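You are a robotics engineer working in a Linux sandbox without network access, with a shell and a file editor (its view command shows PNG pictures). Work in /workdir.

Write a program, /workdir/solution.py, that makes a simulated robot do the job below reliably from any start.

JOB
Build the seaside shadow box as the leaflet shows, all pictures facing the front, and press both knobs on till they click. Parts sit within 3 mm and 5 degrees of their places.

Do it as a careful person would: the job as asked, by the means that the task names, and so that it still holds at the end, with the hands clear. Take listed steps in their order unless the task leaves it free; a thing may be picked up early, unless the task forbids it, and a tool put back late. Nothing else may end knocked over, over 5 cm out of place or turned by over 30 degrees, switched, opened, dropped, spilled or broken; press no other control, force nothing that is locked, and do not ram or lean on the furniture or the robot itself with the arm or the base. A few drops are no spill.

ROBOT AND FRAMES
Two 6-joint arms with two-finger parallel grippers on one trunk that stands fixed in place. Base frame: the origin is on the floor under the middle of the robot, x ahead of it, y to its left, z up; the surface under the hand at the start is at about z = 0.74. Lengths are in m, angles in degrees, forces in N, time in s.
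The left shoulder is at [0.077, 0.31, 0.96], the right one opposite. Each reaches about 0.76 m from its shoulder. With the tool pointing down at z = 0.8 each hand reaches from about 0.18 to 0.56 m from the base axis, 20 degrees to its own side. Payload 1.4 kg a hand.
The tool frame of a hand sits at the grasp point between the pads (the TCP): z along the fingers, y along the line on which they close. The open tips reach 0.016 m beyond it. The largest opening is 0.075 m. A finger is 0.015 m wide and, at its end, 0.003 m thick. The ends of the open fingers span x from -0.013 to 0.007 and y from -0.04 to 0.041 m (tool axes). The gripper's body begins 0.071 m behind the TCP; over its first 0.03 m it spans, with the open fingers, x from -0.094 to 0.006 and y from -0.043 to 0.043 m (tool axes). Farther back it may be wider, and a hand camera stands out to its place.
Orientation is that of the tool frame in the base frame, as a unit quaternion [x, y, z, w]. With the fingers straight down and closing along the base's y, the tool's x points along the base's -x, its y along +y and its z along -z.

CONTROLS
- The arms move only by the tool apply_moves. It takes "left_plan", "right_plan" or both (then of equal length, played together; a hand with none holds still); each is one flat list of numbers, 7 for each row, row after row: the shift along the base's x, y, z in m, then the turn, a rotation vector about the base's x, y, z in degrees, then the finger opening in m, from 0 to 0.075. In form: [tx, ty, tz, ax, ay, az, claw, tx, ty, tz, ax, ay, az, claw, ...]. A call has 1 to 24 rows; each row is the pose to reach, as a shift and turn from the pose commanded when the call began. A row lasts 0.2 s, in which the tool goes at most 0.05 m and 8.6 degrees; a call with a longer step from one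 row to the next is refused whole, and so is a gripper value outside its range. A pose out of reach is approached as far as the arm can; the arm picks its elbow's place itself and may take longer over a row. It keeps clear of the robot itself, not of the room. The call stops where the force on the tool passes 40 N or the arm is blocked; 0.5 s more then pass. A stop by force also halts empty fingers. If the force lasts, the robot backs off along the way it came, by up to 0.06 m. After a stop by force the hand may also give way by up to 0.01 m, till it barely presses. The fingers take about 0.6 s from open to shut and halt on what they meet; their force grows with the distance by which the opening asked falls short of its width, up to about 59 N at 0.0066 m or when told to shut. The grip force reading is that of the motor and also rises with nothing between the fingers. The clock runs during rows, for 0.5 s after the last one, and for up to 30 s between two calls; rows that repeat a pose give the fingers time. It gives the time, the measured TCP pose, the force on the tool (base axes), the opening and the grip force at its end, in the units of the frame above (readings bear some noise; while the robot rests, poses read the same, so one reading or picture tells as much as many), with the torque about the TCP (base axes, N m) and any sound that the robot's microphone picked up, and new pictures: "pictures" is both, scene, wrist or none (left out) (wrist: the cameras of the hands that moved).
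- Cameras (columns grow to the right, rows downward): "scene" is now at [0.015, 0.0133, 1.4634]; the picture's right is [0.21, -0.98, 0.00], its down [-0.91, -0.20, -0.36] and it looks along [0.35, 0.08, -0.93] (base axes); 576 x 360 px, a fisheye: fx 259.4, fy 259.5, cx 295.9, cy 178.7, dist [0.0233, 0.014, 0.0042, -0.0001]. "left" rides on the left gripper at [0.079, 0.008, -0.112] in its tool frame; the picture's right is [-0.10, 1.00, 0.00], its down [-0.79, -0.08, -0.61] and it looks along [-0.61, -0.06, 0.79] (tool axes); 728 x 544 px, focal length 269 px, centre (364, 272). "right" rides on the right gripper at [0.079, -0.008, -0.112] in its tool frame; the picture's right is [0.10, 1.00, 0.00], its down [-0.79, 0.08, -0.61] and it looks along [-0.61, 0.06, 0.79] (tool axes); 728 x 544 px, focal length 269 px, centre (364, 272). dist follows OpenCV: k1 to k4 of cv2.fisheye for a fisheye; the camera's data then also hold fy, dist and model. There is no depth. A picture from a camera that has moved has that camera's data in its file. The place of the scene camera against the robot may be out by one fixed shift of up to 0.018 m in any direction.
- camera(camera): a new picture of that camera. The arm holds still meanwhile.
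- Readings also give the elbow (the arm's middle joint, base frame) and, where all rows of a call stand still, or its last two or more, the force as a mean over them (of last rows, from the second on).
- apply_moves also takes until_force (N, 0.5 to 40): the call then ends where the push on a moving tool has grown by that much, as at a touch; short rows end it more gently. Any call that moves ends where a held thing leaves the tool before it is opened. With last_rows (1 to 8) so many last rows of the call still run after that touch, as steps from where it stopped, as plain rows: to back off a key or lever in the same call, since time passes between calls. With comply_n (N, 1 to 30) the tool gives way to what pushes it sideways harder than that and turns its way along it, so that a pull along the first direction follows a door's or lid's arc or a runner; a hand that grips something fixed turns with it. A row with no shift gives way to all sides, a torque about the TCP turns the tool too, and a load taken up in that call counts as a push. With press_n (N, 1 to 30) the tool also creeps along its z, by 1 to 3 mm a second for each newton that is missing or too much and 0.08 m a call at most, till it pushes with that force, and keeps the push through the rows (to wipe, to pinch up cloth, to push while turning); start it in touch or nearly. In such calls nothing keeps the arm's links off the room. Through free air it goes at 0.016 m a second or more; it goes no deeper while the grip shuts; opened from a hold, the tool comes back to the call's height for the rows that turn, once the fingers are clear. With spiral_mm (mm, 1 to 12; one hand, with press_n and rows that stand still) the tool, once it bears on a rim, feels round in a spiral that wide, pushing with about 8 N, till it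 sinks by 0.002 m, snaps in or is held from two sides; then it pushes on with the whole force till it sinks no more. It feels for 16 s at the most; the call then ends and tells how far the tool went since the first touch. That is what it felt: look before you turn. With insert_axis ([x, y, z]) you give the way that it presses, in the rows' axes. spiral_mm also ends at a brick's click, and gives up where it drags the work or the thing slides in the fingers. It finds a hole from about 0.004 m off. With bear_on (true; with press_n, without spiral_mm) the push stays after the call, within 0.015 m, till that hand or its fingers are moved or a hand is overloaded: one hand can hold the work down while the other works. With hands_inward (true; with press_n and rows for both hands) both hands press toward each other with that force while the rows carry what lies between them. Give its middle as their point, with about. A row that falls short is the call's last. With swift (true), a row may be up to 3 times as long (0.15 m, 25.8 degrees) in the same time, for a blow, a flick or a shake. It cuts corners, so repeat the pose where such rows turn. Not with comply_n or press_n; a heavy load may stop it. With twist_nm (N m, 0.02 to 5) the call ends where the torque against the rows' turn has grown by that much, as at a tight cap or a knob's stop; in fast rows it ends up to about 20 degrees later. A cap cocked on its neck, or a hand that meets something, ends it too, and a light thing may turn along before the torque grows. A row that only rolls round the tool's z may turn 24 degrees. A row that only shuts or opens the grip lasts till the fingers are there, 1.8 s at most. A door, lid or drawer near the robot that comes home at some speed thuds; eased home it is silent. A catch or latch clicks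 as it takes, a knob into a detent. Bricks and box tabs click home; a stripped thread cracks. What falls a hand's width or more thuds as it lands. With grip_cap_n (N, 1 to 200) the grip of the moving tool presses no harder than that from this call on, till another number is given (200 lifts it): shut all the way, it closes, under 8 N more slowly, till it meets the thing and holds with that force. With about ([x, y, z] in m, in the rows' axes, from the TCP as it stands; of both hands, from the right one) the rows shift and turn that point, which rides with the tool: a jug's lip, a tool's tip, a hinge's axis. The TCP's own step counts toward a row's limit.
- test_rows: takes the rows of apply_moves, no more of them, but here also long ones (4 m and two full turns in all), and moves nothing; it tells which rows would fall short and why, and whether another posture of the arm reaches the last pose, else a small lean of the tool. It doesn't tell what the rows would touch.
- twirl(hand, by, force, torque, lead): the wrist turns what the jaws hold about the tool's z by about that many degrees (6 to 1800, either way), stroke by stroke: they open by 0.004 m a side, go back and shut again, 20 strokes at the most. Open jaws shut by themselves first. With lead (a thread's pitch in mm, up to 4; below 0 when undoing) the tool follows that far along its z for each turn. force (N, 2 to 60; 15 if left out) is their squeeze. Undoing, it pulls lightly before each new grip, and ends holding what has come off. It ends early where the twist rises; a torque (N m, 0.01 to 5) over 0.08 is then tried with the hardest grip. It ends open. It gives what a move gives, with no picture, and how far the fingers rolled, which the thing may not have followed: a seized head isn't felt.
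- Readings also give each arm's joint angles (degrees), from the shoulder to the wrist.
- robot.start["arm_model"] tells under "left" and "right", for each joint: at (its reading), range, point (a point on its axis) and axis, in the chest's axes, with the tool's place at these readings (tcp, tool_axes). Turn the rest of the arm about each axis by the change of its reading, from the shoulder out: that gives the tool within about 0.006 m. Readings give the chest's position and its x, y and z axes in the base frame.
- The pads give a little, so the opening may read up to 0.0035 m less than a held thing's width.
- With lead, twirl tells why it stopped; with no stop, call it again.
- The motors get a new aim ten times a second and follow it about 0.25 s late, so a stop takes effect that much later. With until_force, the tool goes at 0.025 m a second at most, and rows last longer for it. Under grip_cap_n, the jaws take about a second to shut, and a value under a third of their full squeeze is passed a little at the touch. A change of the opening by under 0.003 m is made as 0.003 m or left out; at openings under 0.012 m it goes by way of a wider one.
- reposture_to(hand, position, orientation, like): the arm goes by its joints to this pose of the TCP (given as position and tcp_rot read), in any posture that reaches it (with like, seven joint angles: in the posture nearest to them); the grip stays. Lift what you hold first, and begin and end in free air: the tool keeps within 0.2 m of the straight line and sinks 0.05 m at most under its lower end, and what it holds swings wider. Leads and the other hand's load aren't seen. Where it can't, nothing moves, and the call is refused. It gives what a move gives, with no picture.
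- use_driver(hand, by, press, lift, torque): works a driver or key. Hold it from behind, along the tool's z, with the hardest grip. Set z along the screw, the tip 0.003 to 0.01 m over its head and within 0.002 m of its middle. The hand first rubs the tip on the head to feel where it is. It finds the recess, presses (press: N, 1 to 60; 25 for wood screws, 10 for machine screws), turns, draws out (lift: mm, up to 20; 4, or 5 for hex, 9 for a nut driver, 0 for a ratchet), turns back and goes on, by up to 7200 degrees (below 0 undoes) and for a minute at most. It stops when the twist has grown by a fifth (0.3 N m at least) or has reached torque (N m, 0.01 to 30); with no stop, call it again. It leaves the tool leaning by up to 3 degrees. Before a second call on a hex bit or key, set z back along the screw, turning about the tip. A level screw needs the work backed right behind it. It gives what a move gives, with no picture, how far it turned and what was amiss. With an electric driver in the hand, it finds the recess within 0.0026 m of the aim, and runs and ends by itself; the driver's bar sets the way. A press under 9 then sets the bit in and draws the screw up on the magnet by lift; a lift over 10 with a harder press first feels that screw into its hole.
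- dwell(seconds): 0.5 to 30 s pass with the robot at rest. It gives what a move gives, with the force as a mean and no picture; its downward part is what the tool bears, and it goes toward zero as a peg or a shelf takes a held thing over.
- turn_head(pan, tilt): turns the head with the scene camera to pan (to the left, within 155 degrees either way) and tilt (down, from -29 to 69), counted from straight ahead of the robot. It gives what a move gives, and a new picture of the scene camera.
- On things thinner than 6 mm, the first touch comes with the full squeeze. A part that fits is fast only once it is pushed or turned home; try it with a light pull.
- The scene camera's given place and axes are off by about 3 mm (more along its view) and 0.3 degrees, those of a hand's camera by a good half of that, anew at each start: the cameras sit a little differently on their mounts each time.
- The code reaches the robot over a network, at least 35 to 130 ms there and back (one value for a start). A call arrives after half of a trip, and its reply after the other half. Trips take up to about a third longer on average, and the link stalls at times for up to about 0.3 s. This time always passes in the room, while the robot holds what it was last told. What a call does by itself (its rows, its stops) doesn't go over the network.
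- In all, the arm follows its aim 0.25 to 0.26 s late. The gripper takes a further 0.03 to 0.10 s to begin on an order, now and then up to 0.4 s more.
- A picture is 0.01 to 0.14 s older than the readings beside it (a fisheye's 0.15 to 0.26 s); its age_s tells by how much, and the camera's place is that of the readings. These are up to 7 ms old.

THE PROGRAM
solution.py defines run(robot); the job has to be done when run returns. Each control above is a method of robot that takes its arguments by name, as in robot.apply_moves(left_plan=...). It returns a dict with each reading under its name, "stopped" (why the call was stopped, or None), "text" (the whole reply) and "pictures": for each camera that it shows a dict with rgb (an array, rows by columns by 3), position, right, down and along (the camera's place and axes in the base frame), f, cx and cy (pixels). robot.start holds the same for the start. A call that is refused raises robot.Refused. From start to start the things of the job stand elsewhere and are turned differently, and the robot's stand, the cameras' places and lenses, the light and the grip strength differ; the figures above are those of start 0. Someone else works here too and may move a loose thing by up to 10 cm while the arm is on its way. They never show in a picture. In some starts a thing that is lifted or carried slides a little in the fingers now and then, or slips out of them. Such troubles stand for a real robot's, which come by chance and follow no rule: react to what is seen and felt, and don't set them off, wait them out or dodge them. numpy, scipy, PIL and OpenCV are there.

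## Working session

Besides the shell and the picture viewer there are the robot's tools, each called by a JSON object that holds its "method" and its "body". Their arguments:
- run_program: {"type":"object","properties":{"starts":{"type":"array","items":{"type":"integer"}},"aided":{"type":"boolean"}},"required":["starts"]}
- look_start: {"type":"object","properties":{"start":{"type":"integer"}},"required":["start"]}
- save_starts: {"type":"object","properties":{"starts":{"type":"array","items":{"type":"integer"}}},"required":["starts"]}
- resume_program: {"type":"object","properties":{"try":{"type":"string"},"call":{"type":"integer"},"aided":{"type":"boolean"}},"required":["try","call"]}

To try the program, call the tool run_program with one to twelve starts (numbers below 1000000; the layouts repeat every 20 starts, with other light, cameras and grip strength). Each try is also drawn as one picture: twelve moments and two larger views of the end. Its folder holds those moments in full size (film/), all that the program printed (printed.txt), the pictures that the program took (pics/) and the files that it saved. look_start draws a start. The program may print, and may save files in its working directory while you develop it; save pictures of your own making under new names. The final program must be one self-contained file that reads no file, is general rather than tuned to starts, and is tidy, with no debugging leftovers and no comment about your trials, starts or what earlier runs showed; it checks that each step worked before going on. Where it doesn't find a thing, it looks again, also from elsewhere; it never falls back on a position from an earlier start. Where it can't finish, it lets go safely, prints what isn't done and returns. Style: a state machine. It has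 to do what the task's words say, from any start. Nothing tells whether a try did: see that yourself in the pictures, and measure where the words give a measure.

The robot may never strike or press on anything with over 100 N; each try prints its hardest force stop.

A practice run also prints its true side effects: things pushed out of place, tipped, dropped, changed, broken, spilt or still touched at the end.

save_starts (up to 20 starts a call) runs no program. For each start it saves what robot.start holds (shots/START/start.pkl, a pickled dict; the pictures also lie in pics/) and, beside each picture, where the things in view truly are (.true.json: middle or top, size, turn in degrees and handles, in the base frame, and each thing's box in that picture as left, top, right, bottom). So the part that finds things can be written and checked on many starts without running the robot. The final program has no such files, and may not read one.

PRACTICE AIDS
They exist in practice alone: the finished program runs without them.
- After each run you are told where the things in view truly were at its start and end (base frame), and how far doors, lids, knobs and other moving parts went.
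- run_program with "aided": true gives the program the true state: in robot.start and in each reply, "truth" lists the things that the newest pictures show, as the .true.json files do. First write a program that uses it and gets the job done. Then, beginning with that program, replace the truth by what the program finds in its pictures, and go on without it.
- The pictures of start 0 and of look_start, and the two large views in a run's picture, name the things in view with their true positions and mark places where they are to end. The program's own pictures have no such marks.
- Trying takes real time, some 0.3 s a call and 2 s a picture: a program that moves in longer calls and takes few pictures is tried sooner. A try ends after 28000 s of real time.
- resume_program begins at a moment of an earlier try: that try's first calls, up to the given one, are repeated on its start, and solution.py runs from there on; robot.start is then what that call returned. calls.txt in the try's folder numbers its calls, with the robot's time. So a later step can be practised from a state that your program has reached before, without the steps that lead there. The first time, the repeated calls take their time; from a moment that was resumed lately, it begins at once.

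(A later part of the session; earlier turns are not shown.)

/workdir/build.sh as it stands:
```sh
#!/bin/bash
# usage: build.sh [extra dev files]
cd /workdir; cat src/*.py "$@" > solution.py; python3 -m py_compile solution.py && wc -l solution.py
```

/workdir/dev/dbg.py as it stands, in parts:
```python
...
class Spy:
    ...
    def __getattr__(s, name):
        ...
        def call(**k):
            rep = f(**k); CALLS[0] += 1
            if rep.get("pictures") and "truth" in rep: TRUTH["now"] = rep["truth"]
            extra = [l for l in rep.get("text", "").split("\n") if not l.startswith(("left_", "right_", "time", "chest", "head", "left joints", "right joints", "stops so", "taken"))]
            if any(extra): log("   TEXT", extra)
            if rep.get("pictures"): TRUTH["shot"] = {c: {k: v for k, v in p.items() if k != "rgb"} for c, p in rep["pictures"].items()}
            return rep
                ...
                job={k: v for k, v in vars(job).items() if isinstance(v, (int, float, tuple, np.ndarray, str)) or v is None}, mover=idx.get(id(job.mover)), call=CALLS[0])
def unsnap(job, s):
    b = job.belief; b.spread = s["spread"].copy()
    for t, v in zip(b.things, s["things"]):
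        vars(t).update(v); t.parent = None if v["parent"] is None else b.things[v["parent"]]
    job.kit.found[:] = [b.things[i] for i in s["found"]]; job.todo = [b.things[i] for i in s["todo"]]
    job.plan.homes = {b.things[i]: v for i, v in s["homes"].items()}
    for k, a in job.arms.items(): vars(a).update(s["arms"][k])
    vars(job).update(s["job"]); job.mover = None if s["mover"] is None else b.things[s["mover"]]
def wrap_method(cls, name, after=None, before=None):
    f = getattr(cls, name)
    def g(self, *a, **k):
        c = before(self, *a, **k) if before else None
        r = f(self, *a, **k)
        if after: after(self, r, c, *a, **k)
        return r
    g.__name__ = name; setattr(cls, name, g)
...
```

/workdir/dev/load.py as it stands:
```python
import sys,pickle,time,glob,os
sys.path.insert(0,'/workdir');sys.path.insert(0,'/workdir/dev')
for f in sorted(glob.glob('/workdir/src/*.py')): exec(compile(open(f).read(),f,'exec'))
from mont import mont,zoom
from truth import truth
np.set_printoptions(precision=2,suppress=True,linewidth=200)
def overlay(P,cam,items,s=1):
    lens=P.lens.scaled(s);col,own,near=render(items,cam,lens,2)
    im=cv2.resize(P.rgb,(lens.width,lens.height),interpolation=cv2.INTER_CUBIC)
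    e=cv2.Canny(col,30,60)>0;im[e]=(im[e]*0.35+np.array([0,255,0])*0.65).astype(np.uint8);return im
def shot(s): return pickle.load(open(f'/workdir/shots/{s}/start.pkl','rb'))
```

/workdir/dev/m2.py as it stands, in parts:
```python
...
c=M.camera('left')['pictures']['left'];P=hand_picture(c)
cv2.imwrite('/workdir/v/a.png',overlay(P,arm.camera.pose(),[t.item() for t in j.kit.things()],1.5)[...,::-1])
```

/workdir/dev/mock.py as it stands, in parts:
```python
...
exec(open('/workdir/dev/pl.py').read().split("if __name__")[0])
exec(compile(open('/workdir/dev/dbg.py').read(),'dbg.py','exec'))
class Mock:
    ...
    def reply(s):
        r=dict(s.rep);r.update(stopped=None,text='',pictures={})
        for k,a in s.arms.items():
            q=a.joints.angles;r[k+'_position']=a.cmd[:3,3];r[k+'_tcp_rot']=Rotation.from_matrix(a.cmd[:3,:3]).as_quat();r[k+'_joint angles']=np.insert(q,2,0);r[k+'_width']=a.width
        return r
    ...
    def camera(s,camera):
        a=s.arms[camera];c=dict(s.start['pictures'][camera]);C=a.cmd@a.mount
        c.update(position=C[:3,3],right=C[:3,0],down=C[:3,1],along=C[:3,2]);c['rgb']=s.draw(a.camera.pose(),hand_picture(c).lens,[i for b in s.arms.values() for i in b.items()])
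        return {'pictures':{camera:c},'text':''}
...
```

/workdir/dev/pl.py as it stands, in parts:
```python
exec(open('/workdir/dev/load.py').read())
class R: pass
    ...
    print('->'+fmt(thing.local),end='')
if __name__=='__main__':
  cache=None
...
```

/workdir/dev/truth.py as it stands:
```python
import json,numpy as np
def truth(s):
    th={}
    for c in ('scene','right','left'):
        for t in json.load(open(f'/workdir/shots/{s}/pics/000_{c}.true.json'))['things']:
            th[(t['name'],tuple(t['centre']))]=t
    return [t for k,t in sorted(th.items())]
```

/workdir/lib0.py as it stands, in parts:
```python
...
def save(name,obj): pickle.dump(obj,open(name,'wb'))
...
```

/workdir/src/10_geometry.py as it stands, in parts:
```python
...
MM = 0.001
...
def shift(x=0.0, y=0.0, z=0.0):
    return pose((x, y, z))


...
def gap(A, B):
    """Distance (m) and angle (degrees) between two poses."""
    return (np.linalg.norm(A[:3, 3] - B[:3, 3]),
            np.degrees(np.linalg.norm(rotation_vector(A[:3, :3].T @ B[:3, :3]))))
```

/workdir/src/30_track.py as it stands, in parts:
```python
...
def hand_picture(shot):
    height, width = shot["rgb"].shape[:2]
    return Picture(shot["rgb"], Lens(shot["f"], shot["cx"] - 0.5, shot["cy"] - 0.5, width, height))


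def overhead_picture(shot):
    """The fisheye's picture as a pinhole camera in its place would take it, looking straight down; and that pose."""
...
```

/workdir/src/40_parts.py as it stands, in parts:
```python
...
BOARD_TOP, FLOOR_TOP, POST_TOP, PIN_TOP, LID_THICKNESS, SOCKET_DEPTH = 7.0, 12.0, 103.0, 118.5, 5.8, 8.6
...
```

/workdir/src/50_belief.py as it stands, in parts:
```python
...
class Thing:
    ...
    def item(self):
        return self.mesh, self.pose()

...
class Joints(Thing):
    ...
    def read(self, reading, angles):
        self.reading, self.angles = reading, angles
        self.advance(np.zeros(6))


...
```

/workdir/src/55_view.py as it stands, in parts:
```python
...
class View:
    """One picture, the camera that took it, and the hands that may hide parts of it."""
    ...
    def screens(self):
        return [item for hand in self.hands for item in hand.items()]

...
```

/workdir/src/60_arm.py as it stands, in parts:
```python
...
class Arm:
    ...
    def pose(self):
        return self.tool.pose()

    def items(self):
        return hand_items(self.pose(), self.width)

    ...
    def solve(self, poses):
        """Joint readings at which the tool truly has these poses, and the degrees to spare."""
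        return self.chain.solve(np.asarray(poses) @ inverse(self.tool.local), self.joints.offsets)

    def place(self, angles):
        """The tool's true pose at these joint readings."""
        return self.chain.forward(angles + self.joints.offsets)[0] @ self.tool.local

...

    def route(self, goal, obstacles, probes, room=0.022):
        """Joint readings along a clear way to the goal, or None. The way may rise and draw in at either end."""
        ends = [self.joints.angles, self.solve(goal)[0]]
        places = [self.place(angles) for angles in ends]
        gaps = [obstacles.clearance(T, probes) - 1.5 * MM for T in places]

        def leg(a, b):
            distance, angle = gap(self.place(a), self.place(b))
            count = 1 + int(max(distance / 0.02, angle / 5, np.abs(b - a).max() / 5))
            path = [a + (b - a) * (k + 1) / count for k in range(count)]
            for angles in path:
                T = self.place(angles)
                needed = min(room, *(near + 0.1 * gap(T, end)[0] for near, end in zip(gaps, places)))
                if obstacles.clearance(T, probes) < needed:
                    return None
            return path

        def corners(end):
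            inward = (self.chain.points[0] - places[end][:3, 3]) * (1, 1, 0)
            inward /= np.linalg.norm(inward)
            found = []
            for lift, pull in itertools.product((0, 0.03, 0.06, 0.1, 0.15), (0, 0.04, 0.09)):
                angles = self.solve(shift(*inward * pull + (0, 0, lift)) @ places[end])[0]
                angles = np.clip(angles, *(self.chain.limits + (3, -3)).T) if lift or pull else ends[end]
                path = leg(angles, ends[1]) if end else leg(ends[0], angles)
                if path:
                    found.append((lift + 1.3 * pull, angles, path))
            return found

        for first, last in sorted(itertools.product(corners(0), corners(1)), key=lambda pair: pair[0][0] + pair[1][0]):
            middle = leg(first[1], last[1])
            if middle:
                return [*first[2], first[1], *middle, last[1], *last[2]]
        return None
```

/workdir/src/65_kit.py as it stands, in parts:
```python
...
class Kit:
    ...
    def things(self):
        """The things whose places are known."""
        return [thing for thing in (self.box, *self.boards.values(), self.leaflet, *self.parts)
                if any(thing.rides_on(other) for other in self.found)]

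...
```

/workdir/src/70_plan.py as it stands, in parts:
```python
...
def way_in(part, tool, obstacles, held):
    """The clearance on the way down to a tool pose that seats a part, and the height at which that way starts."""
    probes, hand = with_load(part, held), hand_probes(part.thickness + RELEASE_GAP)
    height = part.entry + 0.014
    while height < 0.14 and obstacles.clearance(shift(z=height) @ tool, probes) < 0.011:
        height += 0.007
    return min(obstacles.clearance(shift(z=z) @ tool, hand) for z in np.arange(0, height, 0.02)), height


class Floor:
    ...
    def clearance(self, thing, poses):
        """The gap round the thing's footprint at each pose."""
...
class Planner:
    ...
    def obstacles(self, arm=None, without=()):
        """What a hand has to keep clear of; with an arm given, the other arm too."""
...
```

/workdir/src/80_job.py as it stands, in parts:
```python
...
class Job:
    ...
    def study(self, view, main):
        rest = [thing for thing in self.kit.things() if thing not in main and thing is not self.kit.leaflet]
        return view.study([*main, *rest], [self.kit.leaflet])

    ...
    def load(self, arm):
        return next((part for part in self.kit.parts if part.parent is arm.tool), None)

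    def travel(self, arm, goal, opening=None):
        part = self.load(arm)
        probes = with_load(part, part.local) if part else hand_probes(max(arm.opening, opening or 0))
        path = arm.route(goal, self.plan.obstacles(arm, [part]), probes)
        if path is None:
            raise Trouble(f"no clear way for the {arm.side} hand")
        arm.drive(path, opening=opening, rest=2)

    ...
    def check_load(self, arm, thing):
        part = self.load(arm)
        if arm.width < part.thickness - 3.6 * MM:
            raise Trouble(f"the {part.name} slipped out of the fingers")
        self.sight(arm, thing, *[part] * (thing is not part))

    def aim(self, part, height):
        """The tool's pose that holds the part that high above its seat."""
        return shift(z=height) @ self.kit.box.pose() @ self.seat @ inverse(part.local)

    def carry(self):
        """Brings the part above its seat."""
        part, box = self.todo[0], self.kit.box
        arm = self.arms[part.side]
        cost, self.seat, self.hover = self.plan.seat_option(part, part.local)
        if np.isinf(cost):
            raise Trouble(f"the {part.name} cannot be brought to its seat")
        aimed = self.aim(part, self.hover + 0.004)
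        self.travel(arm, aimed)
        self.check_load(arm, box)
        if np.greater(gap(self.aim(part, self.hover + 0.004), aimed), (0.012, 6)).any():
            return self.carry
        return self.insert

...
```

```bash
cd /workdir && python3 - <<'E'
s=open('src/60_arm.py').read()
a=s.index('    def route(');
s=s[:a]+'''    def route(self, goal, obstacles, probes, room=0.022):
        """Joint readings along a clear way to the goal, or None. The way may rise and draw in at either end."""
        def corners(end):
            inward = (self.chain.points[0] - end[:3, 3]) * (1, 1, 0)
            inward /= np.linalg.norm(inward)
            needed, found = min(obstacles.clearance(end, probes) - 1.5 * MM, room), []
            for lift, pull in itertools.product((0, 0.03, 0.06, 0.1, 0.15), (0, 0.04, 0.09)):
                shares = np.linspace(0, 1, 2 + int((lift + pull) / 0.015))
                path = self.solve([shift(*inward * pull * share ** 2 + (0, 0, lift * share)) @ end for share in shares])[0]
                path = np.clip(path, *(self.chain.limits + (1, -1)).T)
                gaps = [obstacles.clearance(self.place(angles), probes) for angles in path]
                if min(gaps) >= needed:
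                    found.append((lift + 1.3 * pull + 10 * max(room - gaps[-1], 0), list(path), gaps[-1] - 1.5 * MM))
            return found

        def crossing(a, b, gaps):
            ends = self.place(a), self.place(b)
            distance, angle = gap(*ends)
            path = np.linspace(a, b, 2 + int(max(distance / 0.02, angle / 5, np.abs(b - a).max() / 5)))
            for T in map(self.place, path):
                if obstacles.clearance(T, probes) < min(room, *(near + 0.1 * gap(T, end)[0] for near, end in zip(gaps, ends))):
                    return None
            return list(path)

        pairs = itertools.product(corners(self.pose()), corners(goal))
        for (_, first, near), (_, last, far) in sorted(pairs, key=lambda pair: pair[0][0] + pair[1][0]):
            middle = crossing(first[-1], last[-1], (near, far))
            if middle:
                return first[1:] + middle + last[::-1]
        return None


'''
open('src/60_arm.py','w').write(s)
s=open('src/70_plan.py').read()
s=s.replace("probes) < 0.011:","probes) < 0.014:")
open('src/70_plan.py','w').write(s)
s=open('src/80_job.py').read()
s=s.replace('''        aimed = self.aim(part, self.hover + 0.004)
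        self.travel(arm, aimed)
        self.check_load(arm, box)
        if np.greater(gap(self.aim(part, self.hover + 0.004), aimed), (0.012, 6)).any():
''','''        clear = (PIN_TOP + 14) * MM - self.seat[2, 3]
        heights = [z for z in np.arange(self.hover, clear, 0.005) if arm.solve(self.aim(part, z))[1] > 4]
        self.hover = max(heights, default=self.hover)
        aimed = self.aim(part, self.hover + 0.004)
        self.travel(arm, aimed)
        self.check_load(arm, box)
        if np.greater(gap(self.aim(part, self.hover + 0.004), aimed), (0.012, 6)).any():
''')
open('src/80_job.py','w').write(s)
E
time python3 dev/mock.py 0; grep -E "STATE|TROUBLE|END|Error|MOCK" /tmp/mock/log.txt | cut -c1-150
```

```text
left: 0 real 38 s
   0    0 STATE survey surf 
   5    3 STATE calibrate surf 
  16    5 STATE pick surf x36 lean-15 yaw-0
  27    6 STATE carry surf in hand (-0.3 0.0 -1.2)(0.0 0.0 -0.0)
  30    7 STATE insert surf 
  36    7 STATE release surf 
  39    9 STATE drag beach huts box (0.357 -0.116) 119 -> (0.360 -0.060) 60
  56   11 STATE pick beach huts x0 lean0 yaw180
  69   12 STATE carry beach huts in hand (-0.1 0.3 -1.6)(1.1 -0.3 0.0)
  72   13 STATE insert beach huts 
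  78   13 STATE release beach huts 
  81   14 STATE pick boat x0 lean0 yaw180
  92   14 STATE carry boat in hand (-0.1 -0.0 -0.3)(-0.0 -0.1 -0.0)
  96   15 STATE insert boat 
 103   15 STATE release boat 
 106   16 STATE pick wave x0 lean0 yaw-0
 117   16 STATE carry wave in hand (-0.1 0.0 -0.2)(0.0 -0.1 0.0)
 119   17 MOCK unreachable -0.2543558621343367
 122   17 STATE insert wave 
 129   17 STATE release wave 
 132   18 STATE pick pier x0 lean0 yaw-0
 145   18 STATE carry pier in hand (-0.1 0.0 -0.3)(0.0 -0.1 0.0)
 150   19 STATE insert pier 
 156   19 STATE release pier 
 159   19 STATE pick lighthouse x0 lean0 yaw180
 169   20 STATE carry lighthouse in hand (-0.1 -0.0 -0.4)(-0.0 -0.2 -0.0)
 172   21 STATE insert lighthouse 
 179   21 STATE release lighthouse 
 182   22 STATE pick big wheel x0 lean0 yaw-0
 191   22 STATE carry big wheel in hand (-0.1 0.0 -0.3)(0.0 -0.0 0.0)
 196   23 STATE insert big wheel 
 203   23 STATE release big wheel 
 206   24 STATE pick left side panel x0 lean-30 yaw180
 216   24 STATE carry left side panel in hand (-0.2 -0.0 -0.4)(-0.0 -0.1 0.0)
 219   25 STATE insert left side panel 
 229   25 STATE release left side panel 
 232   26 STATE pick right side panel x0 lean-15 yaw-0
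 242   26 STATE carry right side panel in hand (-0.2 0.0 -0.4)(0.0 0.1 -0.0)
 245   27 STATE insert right side panel 
 255   27 STATE release right side panel 
 258   28 STATE pick sky x0 lean-15 yaw180
 270   28 STATE carry sky in hand (-0.2 -0.0 -0.4)(-0.0 -0.2 -0.0)
 273   29 STATE insert sky 
 282   29 STATE release sky 
 285   30 STATE pick pane x0 lean-15 yaw180
 296   30 STATE carry pane in hand (-0.2 -0.3 -0.4)(-1.0 -0.2 0.1)
 299   30 STATE insert pane 
 308   31 STATE release pane 
 311   31 STATE pick top frame x0 lean0 yaw180
 322   32 STATE carry top frame in hand (-0.2 -0.0 -1.8)(-0.1 -0.3 0.0)
 325   33 STATE insert top frame 
 330   33 STATE release top frame 
 333   33 STATE pick front knob x0 lean0 yaw-150
 344   34 STATE carry front knob in hand (-0.2 -0.1 -0.3)(-0.1 -0.2 -0.1)
 347   35 STATE insert front knob 
 353   35 STATE press front knob 
 358   35 STATE release front knob 
 361   36 STATE pick back knob x0 lean0 yaw-120
 372   36 STATE carry back knob in hand (-0.0 -0.1 -0.5)(-0.1 0.0 -0.3)
 375   37 STATE insert back knob 
 381   37 STATE press back knob 
 386   37 STATE release back knob 
 389   38 STATE finish  
 393   38 END todo []
real	0m38.208s
user	0m57.224s
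sys	0m1.011s
```

```bash
cd /workdir && ./build.sh dev/dbg.py
```

```text
2054 solution.py
```

{"method": "run_program", "body": {"starts": [0,1,2,3], "aided": true}}

```text
start 0: the program ran to its end; ended at 153 s after 102 calls; force stops 0; side effects: sb surf is still touched; picture: runs/009_start0/film.png
truly, at the start (base frame, m): shadow box frame middle [0.357, -0.117, 0.8], turned 119.0 degrees; surf cutout middle [0.278, 0.306, 0.76], turned -92.0 degrees; beach hut cutout middle [0.274, 0.159, 0.77], turned -92.0 degrees; boat cutout middle [0.329, 0.157, 0.778], turned -92.0 degrees; wave cutout middle [0.333, 0.304, 0.765], turned -92.0 degrees; pier cutout middle [0.394, 0.315, 0.778], turned -92.0 degrees; lighthouse cutout middle [0.389, 0.145, 0.791], turned -92.0 degrees; big wheel cutout middle [0.391, 0.225, 0.791], turned -92.0 degrees; striped side panel middle [0.468, 0.304, 0.792], turned -92.0 degrees; striped side panel middle [0.465, 0.172, 0.792], turned -92.0 degrees; sky panel middle [0.501, -0.369, 0.792], turned -91.0 degrees; clear pane middle [0.446, -0.368, 0.792], turned -91.0 degrees; top frame middle [0.303, -0.344, 0.77], turned 141.0 degrees; corner knob middle [0.301, -0.481, 0.756], turned 65.0 degrees; corner knob middle [0.463, -0.497, 0.756], turned 167.0 degrees; cutout board middle [0.382, 0.241, 0.75], turned -92.0 degrees
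truly, at the end (base frame, m): shadow box frame middle [0.357, -0.117, 0.8], turned 119.0 degrees; surf cutout middle [0.386, -0.099, 0.78], turned 119.0 degrees; beach hut cutout middle [0.274, 0.159, 0.77], turned -92.0 degrees; wave cutout middle [0.333, 0.304, 0.765], turned -92.0 degrees; pier cutout middle [0.393, 0.315, 0.778], turned -92.0 degrees; striped side panel middle [0.468, 0.304, 0.792], turned -91.0 degrees; sky panel middle [0.501, -0.369, 0.792], turned -91.0 degrees; clear pane middle [0.446, -0.368, 0.792], turned -91.0 degrees; top frame middle [0.303, -0.344, 0.77], turned 141.0 degrees; corner knob middle [0.301, -0.481, 0.756], turned 65.0 degrees; corner knob middle [0.463, -0.497, 0.756], turned 167.0 degrees; shadow box leaflet middle [0.659, -0.145, 0.873], turned -93.0 degrees; panel board middle [0.385, -0.396, 0.75], turned -91.0 degrees; cutout board middle [0.381, 0.241, 0.75], turned -92.0 degrees; red tape gun middle [0.399, -0.728, 0.769], turned 0.0 degrees; eyelet tin middle [0.515, -0.625, 0.755], turned -84.0 degrees
Trouble: the surf does not go in
left: 14 real 162 s

start 1: the program ran to its end; ended at 122 s after 54 calls; force stops 0; side effects: none; picture: runs/009_start1/film.png
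truly, at the start (base frame, m): shadow box frame middle [0.527, -0.14, 0.8], turned -23.0 degrees; surf cutout middle [0.389, 0.238, 0.76], turned -92.0 degrees; beach hut cutout middle [0.384, 0.091, 0.77], turned -92.0 degrees; boat cutout middle [0.439, 0.09, 0.778], turned -92.0 degrees; wave cutout middle [0.444, 0.237, 0.765], turned -92.0 degrees; pier cutout middle [0.504, 0.248, 0.778], turned -92.0 degrees; lighthouse cutout middle [0.499, 0.078, 0.791], turned -92.0 degrees; big wheel cutout middle [0.502, 0.158, 0.791], turned -92.0 degrees; striped side panel middle [0.579, 0.236, 0.792], turned -92.0 degrees; striped side panel middle [0.575, 0.104, 0.792], turned -92.0 degrees; sky panel middle [0.594, -0.396, 0.792], turned -83.0 degrees; clear pane middle [0.539, -0.402, 0.792], turned -83.0 degrees; top frame middle [0.409, -0.392, 0.769], turned -29.0 degrees; corner knob middle [0.411, -0.553, 0.756], turned -83.0 degrees; corner knob middle [0.459, -0.538, 0.756], turned 110.0 degrees; panel board middle [0.483, -0.439, 0.75], turned -83.0 degrees
truly, at the end (base frame, m): shadow box frame middle [0.453, -0.064, 0.8], turned -2.0 degrees; surf cutout middle [0.389, 0.238, 0.76], turned -92.0 degrees; beach hut cutout middle [0.384, 0.091, 0.77], turned -92.0 degrees; boat cutout middle [0.439, 0.09, 0.778], turned -92.0 degrees; wave cutout middle [0.444, 0.237, 0.765], turned -92.0 degrees; pier cutout middle [0.504, 0.248, 0.778], turned -92.0 degrees; lighthouse cutout middle [0.499, 0.078, 0.791], turned -92.0 degrees; big wheel cutout middle [0.501, 0.158, 0.791], turned -92.0 degrees; striped side panel middle [0.579, 0.236, 0.792], turned -92.0 degrees; striped side panel middle [0.575, 0.104, 0.792], turned -92.0 degrees; sky panel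 middle [0.594, -0.396, 0.792], turned -83.0 degrees; clear pane middle [0.539, -0.402, 0.792], turned -83.0 degrees; top frame middle [0.409, -0.392, 0.769], turned -29.0 degrees; corner knob middle [0.411, -0.553, 0.756], turned -83.0 degrees; corner knob middle [0.459, -0.538, 0.756], turned 110.0 degrees; cutout board middle [0.492, 0.173, 0.75], turned -92.0 degrees
Trouble: the fingers closed to 9.7 mm on the surf
left: 14 real 102 s

start 2: the program ran to its end; ended at 60 s after 25 calls; force stops 0; side effects: none; picture: runs/009_start2/film.png
truly, at the start (base frame, m): shadow box frame middle [0.378, -0.082, 0.8], turned -69.0 degrees; surf cutout middle [0.231, 0.247, 0.76], turned -88.0 degrees; beach hut cutout middle [0.236, 0.1, 0.77], turned -88.0 degrees; boat cutout middle [0.291, 0.102, 0.778], turned -88.0 degrees; wave cutout middle [0.286, 0.249, 0.765], turned -88.0 degrees; pier cutout middle [0.346, 0.264, 0.778], turned -88.0 degrees; lighthouse cutout middle [0.351, 0.094, 0.791], turned -88.0 degrees; big wheel cutout middle [0.349, 0.174, 0.791], turned -88.0 degrees; striped side panel middle [0.421, 0.257, 0.792], turned -88.0 degrees; striped side panel middle [0.425, 0.125, 0.792], turned -88.0 degrees; sky panel middle [0.456, -0.392, 0.792], turned -92.0 degrees; clear pane middle [0.401, -0.39, 0.792], turned -92.0 degrees; top frame middle [0.294, -0.301, 0.761], turned -179.0 degrees; corner knob middle [0.309, -0.524, 0.756], turned -21.0 degrees; corner knob middle [0.417, -0.527, 0.756], turned -94.0 degrees; cutout board middle [0.338, 0.188, 0.75], turned -88.0 degrees
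truly, at the end (base frame, m): shadow box frame middle [0.378, -0.082, 0.8], turned -69.0 degrees; surf cutout middle [0.231, 0.247, 0.76], turned -88.0 degrees; beach hut cutout middle [0.236, 0.1, 0.77], turned -88.0 degrees; boat cutout middle [0.291, 0.102, 0.778], turned -88.0 degrees; wave cutout middle [0.286, 0.249, 0.765], turned -88.0 degrees; pier cutout middle [0.346, 0.264, 0.778], turned -88.0 degrees; lighthouse cutout middle [0.351, 0.094, 0.791], turned -88.0 degrees; big wheel cutout middle [0.348, 0.174, 0.791], turned -88.0 degrees; striped side panel middle [0.421, 0.257, 0.792], turned -88.0 degrees; striped side panel middle [0.425, 0.125, 0.792], turned -88.0 degrees; sky panel middle [0.456, -0.392, 0.792], turned -92.0 degrees; clear pane middle [0.401, -0.39, 0.792], turned -92.0 degrees; top frame middle [0.294, -0.301, 0.761], turned -179.0 degrees; corner knob middle [0.309, -0.524, 0.756], turned -21.0 degrees; cutout board middle [0.338, 0.188, 0.75], turned -88.0 degrees; panel board middle [0.34, -0.417, 0.75], turned -92.0 degrees
Trouble: the fingers closed to 9.7 mm on the surf
left: 14 real 51 s

start 3: the program ran to its end; ended at 153 s after 104 calls; force stops 0; side effects: sb surf is still touched; picture: runs/009_start3/film.png
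truly, at the start (base frame, m): shadow box frame middle [0.444, -0.122, 0.8], turned -64.0 degrees; surf cutout middle [0.292, 0.251, 0.76], turned -89.0 degrees; beach hut cutout middle [0.295, 0.104, 0.77], turned -89.0 degrees; boat cutout middle [0.35, 0.105, 0.778], turned -89.0 degrees; wave cutout middle [0.347, 0.252, 0.765], turned -89.0 degrees; pier cutout middle [0.407, 0.266, 0.778], turned -89.0 degrees; lighthouse cutout middle [0.41, 0.096, 0.791], turned -89.0 degrees; big wheel cutout middle [0.409, 0.176, 0.791], turned -89.0 degrees; striped side panel middle [0.482, 0.259, 0.792], turned -89.0 degrees; striped side panel middle [0.485, 0.127, 0.792], turned -89.0 degrees; sky panel middle [0.474, -0.415, 0.792], turned -92.0 degrees; clear pane middle [0.419, -0.413, 0.792], turned -92.0 degrees; top frame middle [0.26, -0.4, 0.768], turned -23.0 degrees; corner knob middle [0.297, -0.55, 0.756], turned 101.0 degrees; corner knob middle [0.349, -0.563, 0.756], turned 125.0 degrees; panel board middle [0.358, -0.441, 0.75], turned -92.0 degrees
truly, at the end (base frame, m): shadow box frame middle [0.444, -0.122, 0.8], turned -64.0 degrees; surf cutout middle [0.41, -0.136, 0.775], turned -64.0 degrees; beach hut cutout middle [0.295, 0.104, 0.77], turned -89.0 degrees; boat cutout middle [0.35, 0.105, 0.778], turned -89.0 degrees; lighthouse cutout middle [0.41, 0.097, 0.791], turned -89.0 degrees; sky panel middle [0.474, -0.415, 0.792], turned -92.0 degrees; clear pane middle [0.419, -0.413, 0.792], turned -92.0 degrees; top frame middle [0.26, -0.4, 0.768], turned -23.0 degrees; corner knob middle [0.297, -0.55, 0.756], turned 101.0 degrees; corner knob middle [0.349, -0.563, 0.756], turned 125.0 degrees; shadow box leaflet middle [0.689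, -0.052, 0.873], turned -99.0 degrees; panel board middle [0.358, -0.441, 0.75], turned -92.0 degrees; cutout board middle [0.398, 0.191, 0.75], turned -89.0 degrees; red tape gun middle [0.399, -0.778, 0.769], turned 0.0 degrees
Trouble: the surf does not go in
left: 14 real 173 s
```

```bash
cd /workdir && cut -c1-230 runs/009_start0/log.txt | head -75; echo; cut -c1-230 runs/009_start2/log.txt | tail -22; ls runs/009_start0 runs/009_start0/pics | head -40
```

```text
   0    0 STATE survey surf 
   1    3   travel left (0.186 0.480 0.990) (-1.5 0.0 -2.5)(-0.3 0.5 0.3) q (-55 -2 104 78 90 -0) off (0.0 0.0 0.0 0.0 0.0 0.0) w75.0
   3    8   travel right (0.186 -0.480 0.990) (2.8 0.1 -1.0)(0.7 -0.1 0.0) q (-55 -3 104 78 90 -0) off (0.0 0.0 0.0 0.0 0.0 0.0) w75.0
   4   11   seek cutout board True (0.379 0.251 0.740) -92 
   4   12   seek panel board True (0.382 -0.397 0.740) -91 err(-3 -1 -1) y-0.2 t0/0
   4   13   seek box True (0.354 -0.115 0.740) 119 err(-3 2 -1) y0.0 t0/0
   4   13   seek leaflet True (0.563 -0.142 0.740) -93 
   4   14   seek top frame True (0.301 -0.343 0.757) -39 err(-4 1 1) y-0.3 t7/8
   4   14   seek front knob True (0.462 -0.499 0.747) 0 err(-1 -2 -1) y13.0 t0/0
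   4   14   seek back knob True (0.298 -0.483 0.747) 0 err(-3 -2 -1) y-65.0 t0/0
   4   14 STATE calibrate surf 
   5   18   travel right (0.341 -0.383 0.957) (2.1 -1.3 2.6)(-0.6 -0.6 0.0) q (-17 9 100 66 90 5) off (0.0 0.0 0.0 0.0 0.0 0.0) w75.0
   6   20   look#0 panel board 500:1.00 d22.9 (-8.5 -11.6 -6.1)(-3.4 0.9 1.5) err(4 -1 -1) y-0.1 t0/0 
   7   23   travel right (0.324 -0.137 0.957) (-1.3 -0.4 1.6)(0.5 -0.5 -0.5) q (32 15 94 69 90 4) off (-0.5 -1.5 0.6 -2.2 0.1 0.9) w75.0
   8   24   look#1 box 500:0.94 d3.1 (-8.5 1.4 1.5)(0.5 0.2 0.0) err(10 0 -1) y-0.2 t0/0 
  10   28   travel right (0.186 -0.480 0.990) (0.7 2.4 -1.8)(0.4 -0.2 0.1) q (-55 -1 103 81 90 -2) off (-0.1 -1.0 0.4 -2.8 0.1 1.4) w75.0
  11   31   travel left (0.349 0.251 0.957) (0.7 0.3 3.2)(0.2 -0.5 -0.1) q (9 9 100 65 90 5) off (0.0 0.0 0.0 0.0 0.0 0.0) w75.0
  12   33   look#2 cutout board 500:0.99 d25.5 (15.0 -0.4 4.9)(2.1 -3.4 6.3) err(2 4 -1) y0.9 t0/0 
  14   37   travel left (0.316 -0.085 0.954) (0.4 -2.3 2.8)(0.5 -0.1 0.1) q (62 47 44 79 99 -14) off (0.5 1.5 -0.9 1.2 2.5 -5.4) w75.0
  15   37   look#3 box 500:0.93 d3.3 (-3.0 12.3 -1.3)(0.6 0.9 0.0) err(3 5 -1) y0.7 t0/0 
  15   38 STATE pick surf x12 lean-15 yaw-0
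  17   44   travel left (0.276 0.296 0.804) (-0.7 -0.6 0.8)(-0.8 -0.1 -0.0) q (2 2 145 31 103 97) off (-0.3 1.3 -0.8 1.8 2.8 -6.1) w21.5
  18   45   look#4 cutout board 500:0.98 d6.8 (-3.1 -4.7 -0.0)(-0.0 0.2 0.2) err(-3 7 -1) y1.2 t0/0 | surf 294:0.85 d5.1 (-2.8 -4.9 0.2)(-0.3 0.2 0.2) err(-4 6 -1) y1.2 t0/0 
  19   46   settle True 1 (-4.2 2.1 0.9)(-0.5 0.1 0.1) -> (0.1 -0.2 3.7)(-0.6 -0.6 -0.2)
  20   47   glide (0.1 -0.0 0.2)(-0.1 -0.6 0.0) w21.5 F(0.6 -0.5 1.0) T(0.02 0.05 0.00)
  21   48   look#5 cutout board 500:0.95 d1.7 (-0.3 -0.4 -0.4)(-0.0 -0.0 0.0) err(-4 7 -1) y1.2 t0/0 | surf 412:0.74 d1.2 (-0.3 -0.5 -0.4)(-0.2 -0.0 0.1) err(-4 6 -1) y1.3 t0/0 
  23   49   settle True 2 (1.1 0.2 -2.3)(-0.1 -0.3 0.1) -> (-0.3 0.2 1.3)(0.0 0.1 0.1)
  24   51   jaws 3.2 (-0.3 -0.6 0.4)(0.1 0.3 -0.1) F(-0.6 -0.4 2.0) T(0.02 -0.03 0.04)
  26   55   glide (-0.5 0.5 -0.9)(-0.1 0.1 0.1) w3.2 F(-0.6 -0.4 -0.9) T(0.00 -0.02 0.00)
  27   56   look#6 cutout board 500:0.99 d2.7 (0.5 -0.3 0.8)(0.1 -0.0 -0.2) err(-3 7 -0) y1.2 t0/0 | surf 214:0.85 d2.0 (-0.1 -0.2 0.2)(-0.7 0.0 0.2) err(-5 6 -1) y1.5 t1/0 
  27   56 STATE carry surf in hand (-0.3 -0.2 -1.7)(-0.8 -0.3 -0.0)
  29   66   travel left (0.383 -0.080 0.900) (-1.6 0.8 2.7)(-0.2 -0.5 0.0) q (49 53 44 67 84 -5) off (-0.2 1.4 -1.1 1.8 2.6 -5.9) w3.2
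  30   67   look#7 box 500:0.93 d3.9 (-1.1 4.0 -0.7)(0.4 0.5 -0.2) err(2 7 -1) y0.8 t0/0 | surf 234:0.93 d0.7 (-0.0 -0.0 0.0)(-0.1 -0.0 -0.0) err(1 7 -0) y1.1 t1/1 
  30   67 STATE insert surf 
  34   72   settle False 4 (-3.9 -0.2 -2.5)(-0.9 -0.4 -0.2) -> (0.8 -0.0 -3.6)(0.1 -0.1 0.2)
  36   79   glide (0.9 0.8 2.5)(0.1 -0.1 0.1) w3.2 F(0.3 -0.3 0.9) T(0.01 0.03 0.02)
  40   83   settle False 4 (1.0 0.9 2.5)(0.1 -0.1 0.1) -> (0.4 -0.3 -1.6)(-0.2 -0.2 0.1)
  41   85   look#8 box 500:0.74 d3.0 (1.0 -0.0 -0.3)(-0.1 0.2 0.1) err(2 7 -1) y0.8 t0/0 | surf 232:0.85 d0.6 (-0.3 0.0 -0.5)(0.1 0.1 -0.0) err(1 8 -1) y0.7 t1/1 
  49   95   settle False 8 (-0.3 1.5 -1.8)(-0.3 -0.4 0.1) -> (0.5 -0.2 -0.5)(-0.0 -0.1 0.0)
  50   97    down 18 (-3.4 -1.0 9.1)(-0.2 1.2 0.2) F(0.2 0.0 0.3) T(0.02 0.05 0.00)
  51   98   look#9 box 500:0.81 d3.4 (0.1 -0.2 -0.5)(-0.0 0.1 0.1) err(2 7 -1) y0.8 t0/0 | surf 230:0.80 d1.0 (-0.1 0.1 -0.1)(0.2 0.0 -0.1) err(1 8 -2) y0.8 t1/1 
  51   98   lower False (-4.1 -0.3 9.5)(0.1 1.0 -0.0)
  52  100   glide (1.7 -1.9 4.5)(-0.5 -0.4 0.0) w3.2 F(-0.7 0.5 -1.6) T(-0.06 0.03 -0.01)
  53  101   glide (-1.1 0.9 -2.7)(0.1 0.2 0.2) w3.2 F(-0.8 0.8 0.6) T(0.00 0.02 -0.02)
  57  106   settle False 4 (-1.2 1.0 -2.8)(0.1 0.2 0.2) -> (1.1 -1.2 1.2)(-0.0 -0.1 -0.4)
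  58  107   look#10 box 500:0.91 d1.7 (-0.2 0.9 0.7)(0.1 0.2 -0.1) err(1 7 -1) y0.8 t0/0 | surf 223:0.84 d0.8 (-0.1 0.0 0.0)(0.0 0.1 -0.0) err(1 8 -2) y1.2 t0/1 
  60  110   settle True 2 (0.5 -1.0 1.7)(-0.1 0.0 -0.3) -> (-0.0 -0.4 1.1)(0.1 0.1 0.0)
  61  112    down 17 (-7.5 -1.5 11.0)(-0.4 1.9 -0.0) F(-0.7 0.2 1.1) T(0.02 0.03 0.03)
  62  113   look#11 box 500:0.83 d3.2 (0.2 0.5 -0.5)(0.0 -0.0 -0.1) err(1 7 -1) y0.8 t0/0 | surf 232:0.76 d1.1 (-0.1 0.0 -0.0)(-0.1 0.1 -0.0) err(1 8 -1) y0.9 t2/2 
  62  113   lower False (-8.1 -1.6 12.0)(-0.5 1.9 0.1)
  63  115   glide (1.1 -2.0 5.7)(-0.3 -0.3 -0.0) w3.2 F(-0.9 2.0 -0.9) T(0.02 0.00 -0.01)
  64  117   glide (0.1 0.1 -1.8)(0.0 -0.1 -0.0) w3.2 F(0.3 0.5 -0.1) T(0.04 -0.01 0.00)
  64  117   settle True 0 (0.1 0.1 -1.8)(0.0 -0.1 -0.0) -> (0.1 0.1 -1.8)(0.0 -0.1 -0.0)
  65  118   look#12 box 500:0.92 d1.4 (-0.3 0.4 0.2)(0.1 0.1 -0.0) err(1 7 -1) y0.8 t0/0 | surf 231:0.81 d0.9 (-0.0 0.0 -0.0)(0.1 0.1 -0.0) err(1 8 -1) y0.9 t0/1 
  67  120   settle True 2 (-0.2 0.8 -1.9)(-0.0 -0.0 -0.0) -> (-0.2 -0.0 -1.7)(-0.1 0.0 0.1)
  68  122    down 19 (-4.0 -0.8 7.8)(-0.2 0.9 -0.0) F(-1.0 2.2 2.7) T(-0.05 -0.07 0.01)
  69  123   look#13 box 500:0.82 d3.1 (0.3 -0.1 -0.6)(-0.0 -0.0 -0.0) err(1 8 -1) y0.9 t0/0 | surf 204:0.90 d1.2 (-0.1 0.0 -0.1)(0.1 0.0 -0.0) err(1 8 -2) y0.8 t1/1 
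  69  123   lower False (-4.9 0.1 8.3)(0.0 0.9 -0.1)
  70  125   glide (-0.5 1.3 1.9)(-0.0 -0.1 0.1) w3.2 F(5.3 -4.6 -1.1) T(0.00 0.02 -0.03)
  71  126   glide (-1.7 0.5 -0.1)(0.3 -0.0 0.0) w3.2 F(2.9 -2.7 -1.6) T(0.00 0.04 -0.02)
  73  128   settle True 2 (-1.6 0.6 -0.2)(0.3 -0.0 0.0) -> (-0.6 0.2 1.3)(0.1 0.1 0.1)
  74  129   look#14 box 500:0.88 d1.6 (-0.3 0.1 0.7)(-0.0 0.1 0.0) err(1 8 -1) y0.8 t0/0 | surf 213:0.91 d0.9 (-0.0 0.0 0.0)(0.0 0.1 -0.0) err(1 8 -1) y0.7 t0/1 
  82  137   settle False 8 (-0.2 0.8 1.9)(0.1 0.1 0.1) -> (0.7 -0.9 1.2)(-0.1 0.1 -0.1)
  83  139    down 16 (-3.9 -1.1 8.8)(-0.3 1.3 -0.0) F(0.1 0.4 0.6) T(0.02 0.04 0.00)
  84  140   look#15 box 500:0.86 d3.3 (0.3 -0.3 -0.5)(0.0 -0.0 0.0) err(2 8 -0) y0.8 t0/0 | surf 220:0.77 d1.2 (-0.1 0.0 -0.1)(0.1 0.1 -0.0) err(1 8 -2) y0.8 t1/1 
  84  140   lower False (-4.9 -0.3 9.6)(-0.3 1.3 -0.0)
  85  142   glide (1.3 -2.2 3.8)(-0.2 -0.7 0.2) w3.2 F(-1.5 1.6 -1.0) T(-0.01 0.01 0.01)
  86  143   glide (-0.9 0.8 -2.1)(0.2 0.1 -0.1) w3.2 F(-1.9 3.3 0.1) T(-0.01 -0.03 -0.07)
  90  147   settle False 4 (-1.0 0.9 -2.1)(0.2 0.1 -0.1) -> (-1.0 -0.0 -2.3)(0.2 0.1 0.0)
  91  148   look#16 box 500:0.89 d1.7 (0.0 -0.2 -0.1)(0.0 0.1 0.0) err(2 8 -0) y0.8 t0/0 | surf 224:0.82 d1.0 (-0.1 -0.0 0.0)(-0.0 0.1 0.0) err(1 9 -1) y0.9 t0/1 
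  99  157   settle False 8 (-0.4 1.2 -2.9)(0.1 0.1 -0.0) -> (-0.4 1.0 -1.7)(0.3 -0.1 -0.0)
 100  159    down 19 (-1.7 0.6 6.9)(0.3 0.4 0.0) F(0.4 0.3 4.3) T(-0.07 -0.09 0.00)
 101  160   look#17 box 500:0.89 d3.2 (0.0 -0.1 -0.5)(0.0 0.0 0.0) err(2 8 -0) y0.8 t0/0 | surf 228:0.98 d1.2 (-0.1 -0.1 0.0)(-0.1 0.1 0.1) err(1 8 -1) y0.9 t1/1 
 101  160   lower False (-2.5 1.1 8.1)(0.1 0.6 0.1)
 102  162   glide (1.6 -1.5 6.1)(-0.4 -0.5 -0.1) w3.2 F(1.7 -0.9 -0.2) T(-0.04 0.02 -0.01)

   5   18   travel right (0.291 -0.405 0.957) (-0.5 -0.8 2.1)(-0.5 -0.4 0.2) q (-25 0 109 65 90 5) off (0.0 0.0 0.0 0.0 0.0 0.0) w74.9
   6   20   look#0 panel board 500:0.96 d23.6 (-11.0 15.2 3.6)(1.2 1.6 -1.8) err(-6 -6 -0) y-0.4 t0/0 
   7   23   travel right (0.335 -0.111 0.958) (2.5 -0.4 2.3)(0.3 -0.7 -0.0) q (34 18 88 68 88 8) off (-0.4 -0.3 0.8 0.1 1.8 -2.3) w74.9
   8   25   look#1 box 500:0.95 d3.4 (2.1 2.1 1.1)(-0.3 0.7 -0.1) err(-3 -5 -1) y-0.4 t0/0 
  10   28   travel right (0.186 -0.480 0.990) (-0.9 0.2 -1.8)(-0.0 0.8 -0.1) q (-56 -2 103 78 87 1) off (0.2 -0.0 0.7 -0.0 2.3 -1.6) w74.9
  11   31   travel left (0.296 0.202 0.957) (0.7 2.0 2.0)(0.5 -0.5 -0.1) q (22 1 109 64 89 5) off (0.0 0.0 0.0 0.0 0.0 0.0) w74.9
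  12   33   look#2 cutout board 500:0.95 d25.5 (12.3 6.0 0.0)(0.5 -3.3 5.2) err(-2 -2 -1) y-0.3 t0/0 
  13   37   travel left (0.328 -0.058 0.954) (0.5 -0.6 1.6)(-0.1 -0.6 0.1) q (58 45 49 77 99 -15) off (1.0 0.3 -0.5 1.7 2.2 -4.2) w74.9
  14   38   look#3 box 500:0.89 d3.2 (1.2 -7.7 1.0)(-0.6 -0.9 0.1) err(-4 -1 -1) y-0.3 t0/0 
  14   39 STATE pick surf x0 lean-15 yaw180
  16   43   travel left (0.229 0.250 0.804) (0.7 -0.7 1.1)(0.5 -0.7 0.0) q (15 -7 154 27 72 -67) off (0.6 0.4 -0.5 1.8 2.5 -4.9) w22.0
  17   45   look#4 cutout board 500:0.89 d4.2 (-2.7 -2.5 -0.8)(-0.2 0.1 0.1) err(-2 0 -1) y-0.4 t0/0 | surf 460:0.44 d4.5 (-2.6 -2.6 -0.3)(-0.1 0.1 0.1) err(-2 0 -1) y-0.4 t0/0 
  20   46   settle False 3 (-3.1 2.5 0.7)(0.5 -0.4 0.0) -> (1.5 -0.1 3.2)(0.2 -0.5 0.2)
  21   47   glide (2.2 -0.5 1.2)(0.1 -0.7 0.1) w22.0 F(-0.3 1.3 1.0) T(-0.02 0.02 -0.03)
  22   48   look#5 cutout board 500:0.77 d1.5 (-0.1 -0.3 -0.4)(-0.0 0.1 -0.1) err(-2 0 -1) y-0.4 t0/0 | surf 456:0.25 d1.5 (-0.2 -0.3 -0.3)(-0.0 0.1 -0.1) err(-2 0 -1) y-0.4 t0/0 
  22   48   settle True 0 (0.3 0.2 -1.0)(0.1 -0.7 0.0) -> (0.3 0.2 -1.0)(0.1 -0.7 0.0)
  23   50   jaws 9.7 (0.4 -0.5 -0.2)(-0.3 0.1 0.1) F(0.4 0.6 0.3) T(-0.05 0.03 -0.02)
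  24   51   jaws 21.6 (0.4 -0.9 0.0)(0.2 0.1 -0.0) F(-0.0 0.7 0.8) T(-0.01 -0.02 -0.01)
  25   51   glide (0.6 -0.7 -1.2)(0.0 -0.0 0.0) w21.6 F(0.8 0.4 -1.6) T(-0.04 0.02 -0.01)
  25   51 TROUBLE the fingers closed to 9.7 mm on the surf
  25   51 STATE recover surf 
  25   51 END todo ['surf', 'beach huts', 'boat', 'wave', 'pier', 'lighthouse', 'big wheel', 'left side panel', 'right side panel', 'sky', 'pane', 'top frame', 'front knob', 'back knob']
runs/009_start0:
calls.txt
film
film.png
log.txt
pics
printed.txt
snaps.pkl
solution.py

runs/009_start0/pics:
000_left.json
000_left.png
000_right.json
000_right.png
000_scene.json
000_scene.png
005_scene.json
005_scene.png
008_right.json
008_right.png
011_right.json
011_right.png
017_left.json
017_left.png
021_left.json
021_left.png
025_left.json
025_left.png
029_left.json
029_left.png
036_left.json
036_left.png
040_left.json
040_left.png
054_left.json
054_left.png
065_left.json
065_left.png
074_left.json
```

```bash
cd /workdir && head -c 1500 runs/009_start2/calls.txt; ls runs/009_start2/pics; cat > dev/lk.py <<'E'
"""usage: lk.py RUN LOOK[,LOOK..] [crop x0,y0,x1,y1] : picture beside overlay after refit"""
exec(open('/workdir/dev/load.py').read())
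import json
from PIL import Image
_d=open('/workdir/dev/dbg.py').read()
exec(_d[_d.index('def f3'):_d.index('TNAME')]);exec(_d[_d.index('def unsnap'):_d.index('def wrap_method')])
class R0:
    def __init__(s,start): s.start=start
def open_run(run):
    d=glob.glob(f'/workdir/runs/*{run}')[-1];S=pickle.load(open(d+'/snaps.pkl','rb'))
    st=dict(S['start']);st['pictures']={c:json.load(open(f'{d}/pics/000_{c}.json')) for c in('left','right')}
    S['files']={}
    for f in glob.glob(d+'/pics/*.json'):
        if 'true' in f: continue
        c=json.load(open(f));S['files'][f[:-5]+'.png']=np.array(c['position'])
    return Job(R0(st)),S
def get_view(job,S,n):
    s=S['looks'][n];unsnap(job,s);side,c=list(s['shot'].items())[0]
    fs=sorted(f for f,p in S['files'].items() if f.endswith(side+'.png') and np.abs(p-c['position']).max()<2e-4) or [min((f for f in S['files'] if f.endswith(side+'.png')),key=lambda f:np.abs(S['files'][f]-c['position']).max())]
    c=dict(c,rgb=np.array(Image.open(fs[0]).convert('RGB')))
    main=[[t for t in job.belief.things if t.name==m][0] for m in s['main']]
    if side=='scene': return View(job.belief,overhead_picture(c)[0],job.head,[]),main
    return View(job.belief,hand_picture(c),job.arms[side].camera,list(job.arms.values())),main
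if __name__=='__main__':
    job,S=open_run(sys.argv[1]);rows=[]
    box=[int(x) for x in sys.argv[3].split(',')] if len(sys.argv)>3 else [200,130,530,420]
    for n in map(int,sys.argv[2].split(',')):
        v,main=get_view(job,S,n);m=job.study(v,main);print(n,[(t.name,m[t].count,round(m[t].share,2)) for t in main])
        k=min(3,760/(box[2]-box[0]));o=overlay(v.picture,v.camera.pose(),[t.item() for t in job.kit.things()]+v.screens(),k)
        raw=cv2.resize(v.picture.rgb,o.shape[1::-1],interpolation=cv2.INTER_CUBIC);sl=np.s_[int(box[1]*k):int(box[3]*k),int(box[0]*k):int(box[2]*k)]
        rows.append(np.hstack([raw[sl],o[sl]]))
    Image.fromarray(np.vstack(rows)).save('/workdir/v/a.png')
E
python3 dev/lk.py 009_start2 4,5
```

```text
1 5.1 s apply_moves
2 6.2 s apply_moves
3 11.3 s apply_moves
4 12.4 s turn_head
5 19.1 s apply_moves
6 19.2 s camera
7 24.7 s apply_moves
8 24.8 s camera
9 30.2 s apply_moves
10 31.8 s apply_moves
11 36.9 s apply_moves
12 36.9 s camera
13 42.3 s apply_moves
14 42.4 s camera
15 48.1 s apply_moves
16 50.2 s apply_moves
17 50.3 s camera
18 51.6 s apply_moves
19 52.6 s apply_moves
20 53.5 s apply_moves
21 55.1 s apply_moves
22 55.2 s camera
23 57.0 s apply_moves
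24 58.5 s apply_moves
25 59.9 s apply_moves
000_left.json
000_left.png
000_right.json
000_right.png
000_scene.json
000_scene.png
006_scene.json
006_scene.png
009_right.json
009_right.png
012_right.json
012_right.png
018_left.json
018_left.png
021_left.json
021_left.png
025_left.json
025_left.png
031_left.json
031_left.png
4 [('cutout board', 500, 0.89), ('surf', 460, 0.44)]
5 [('cutout board', 500, 0.77), ('surf', 456, 0.25)]
```

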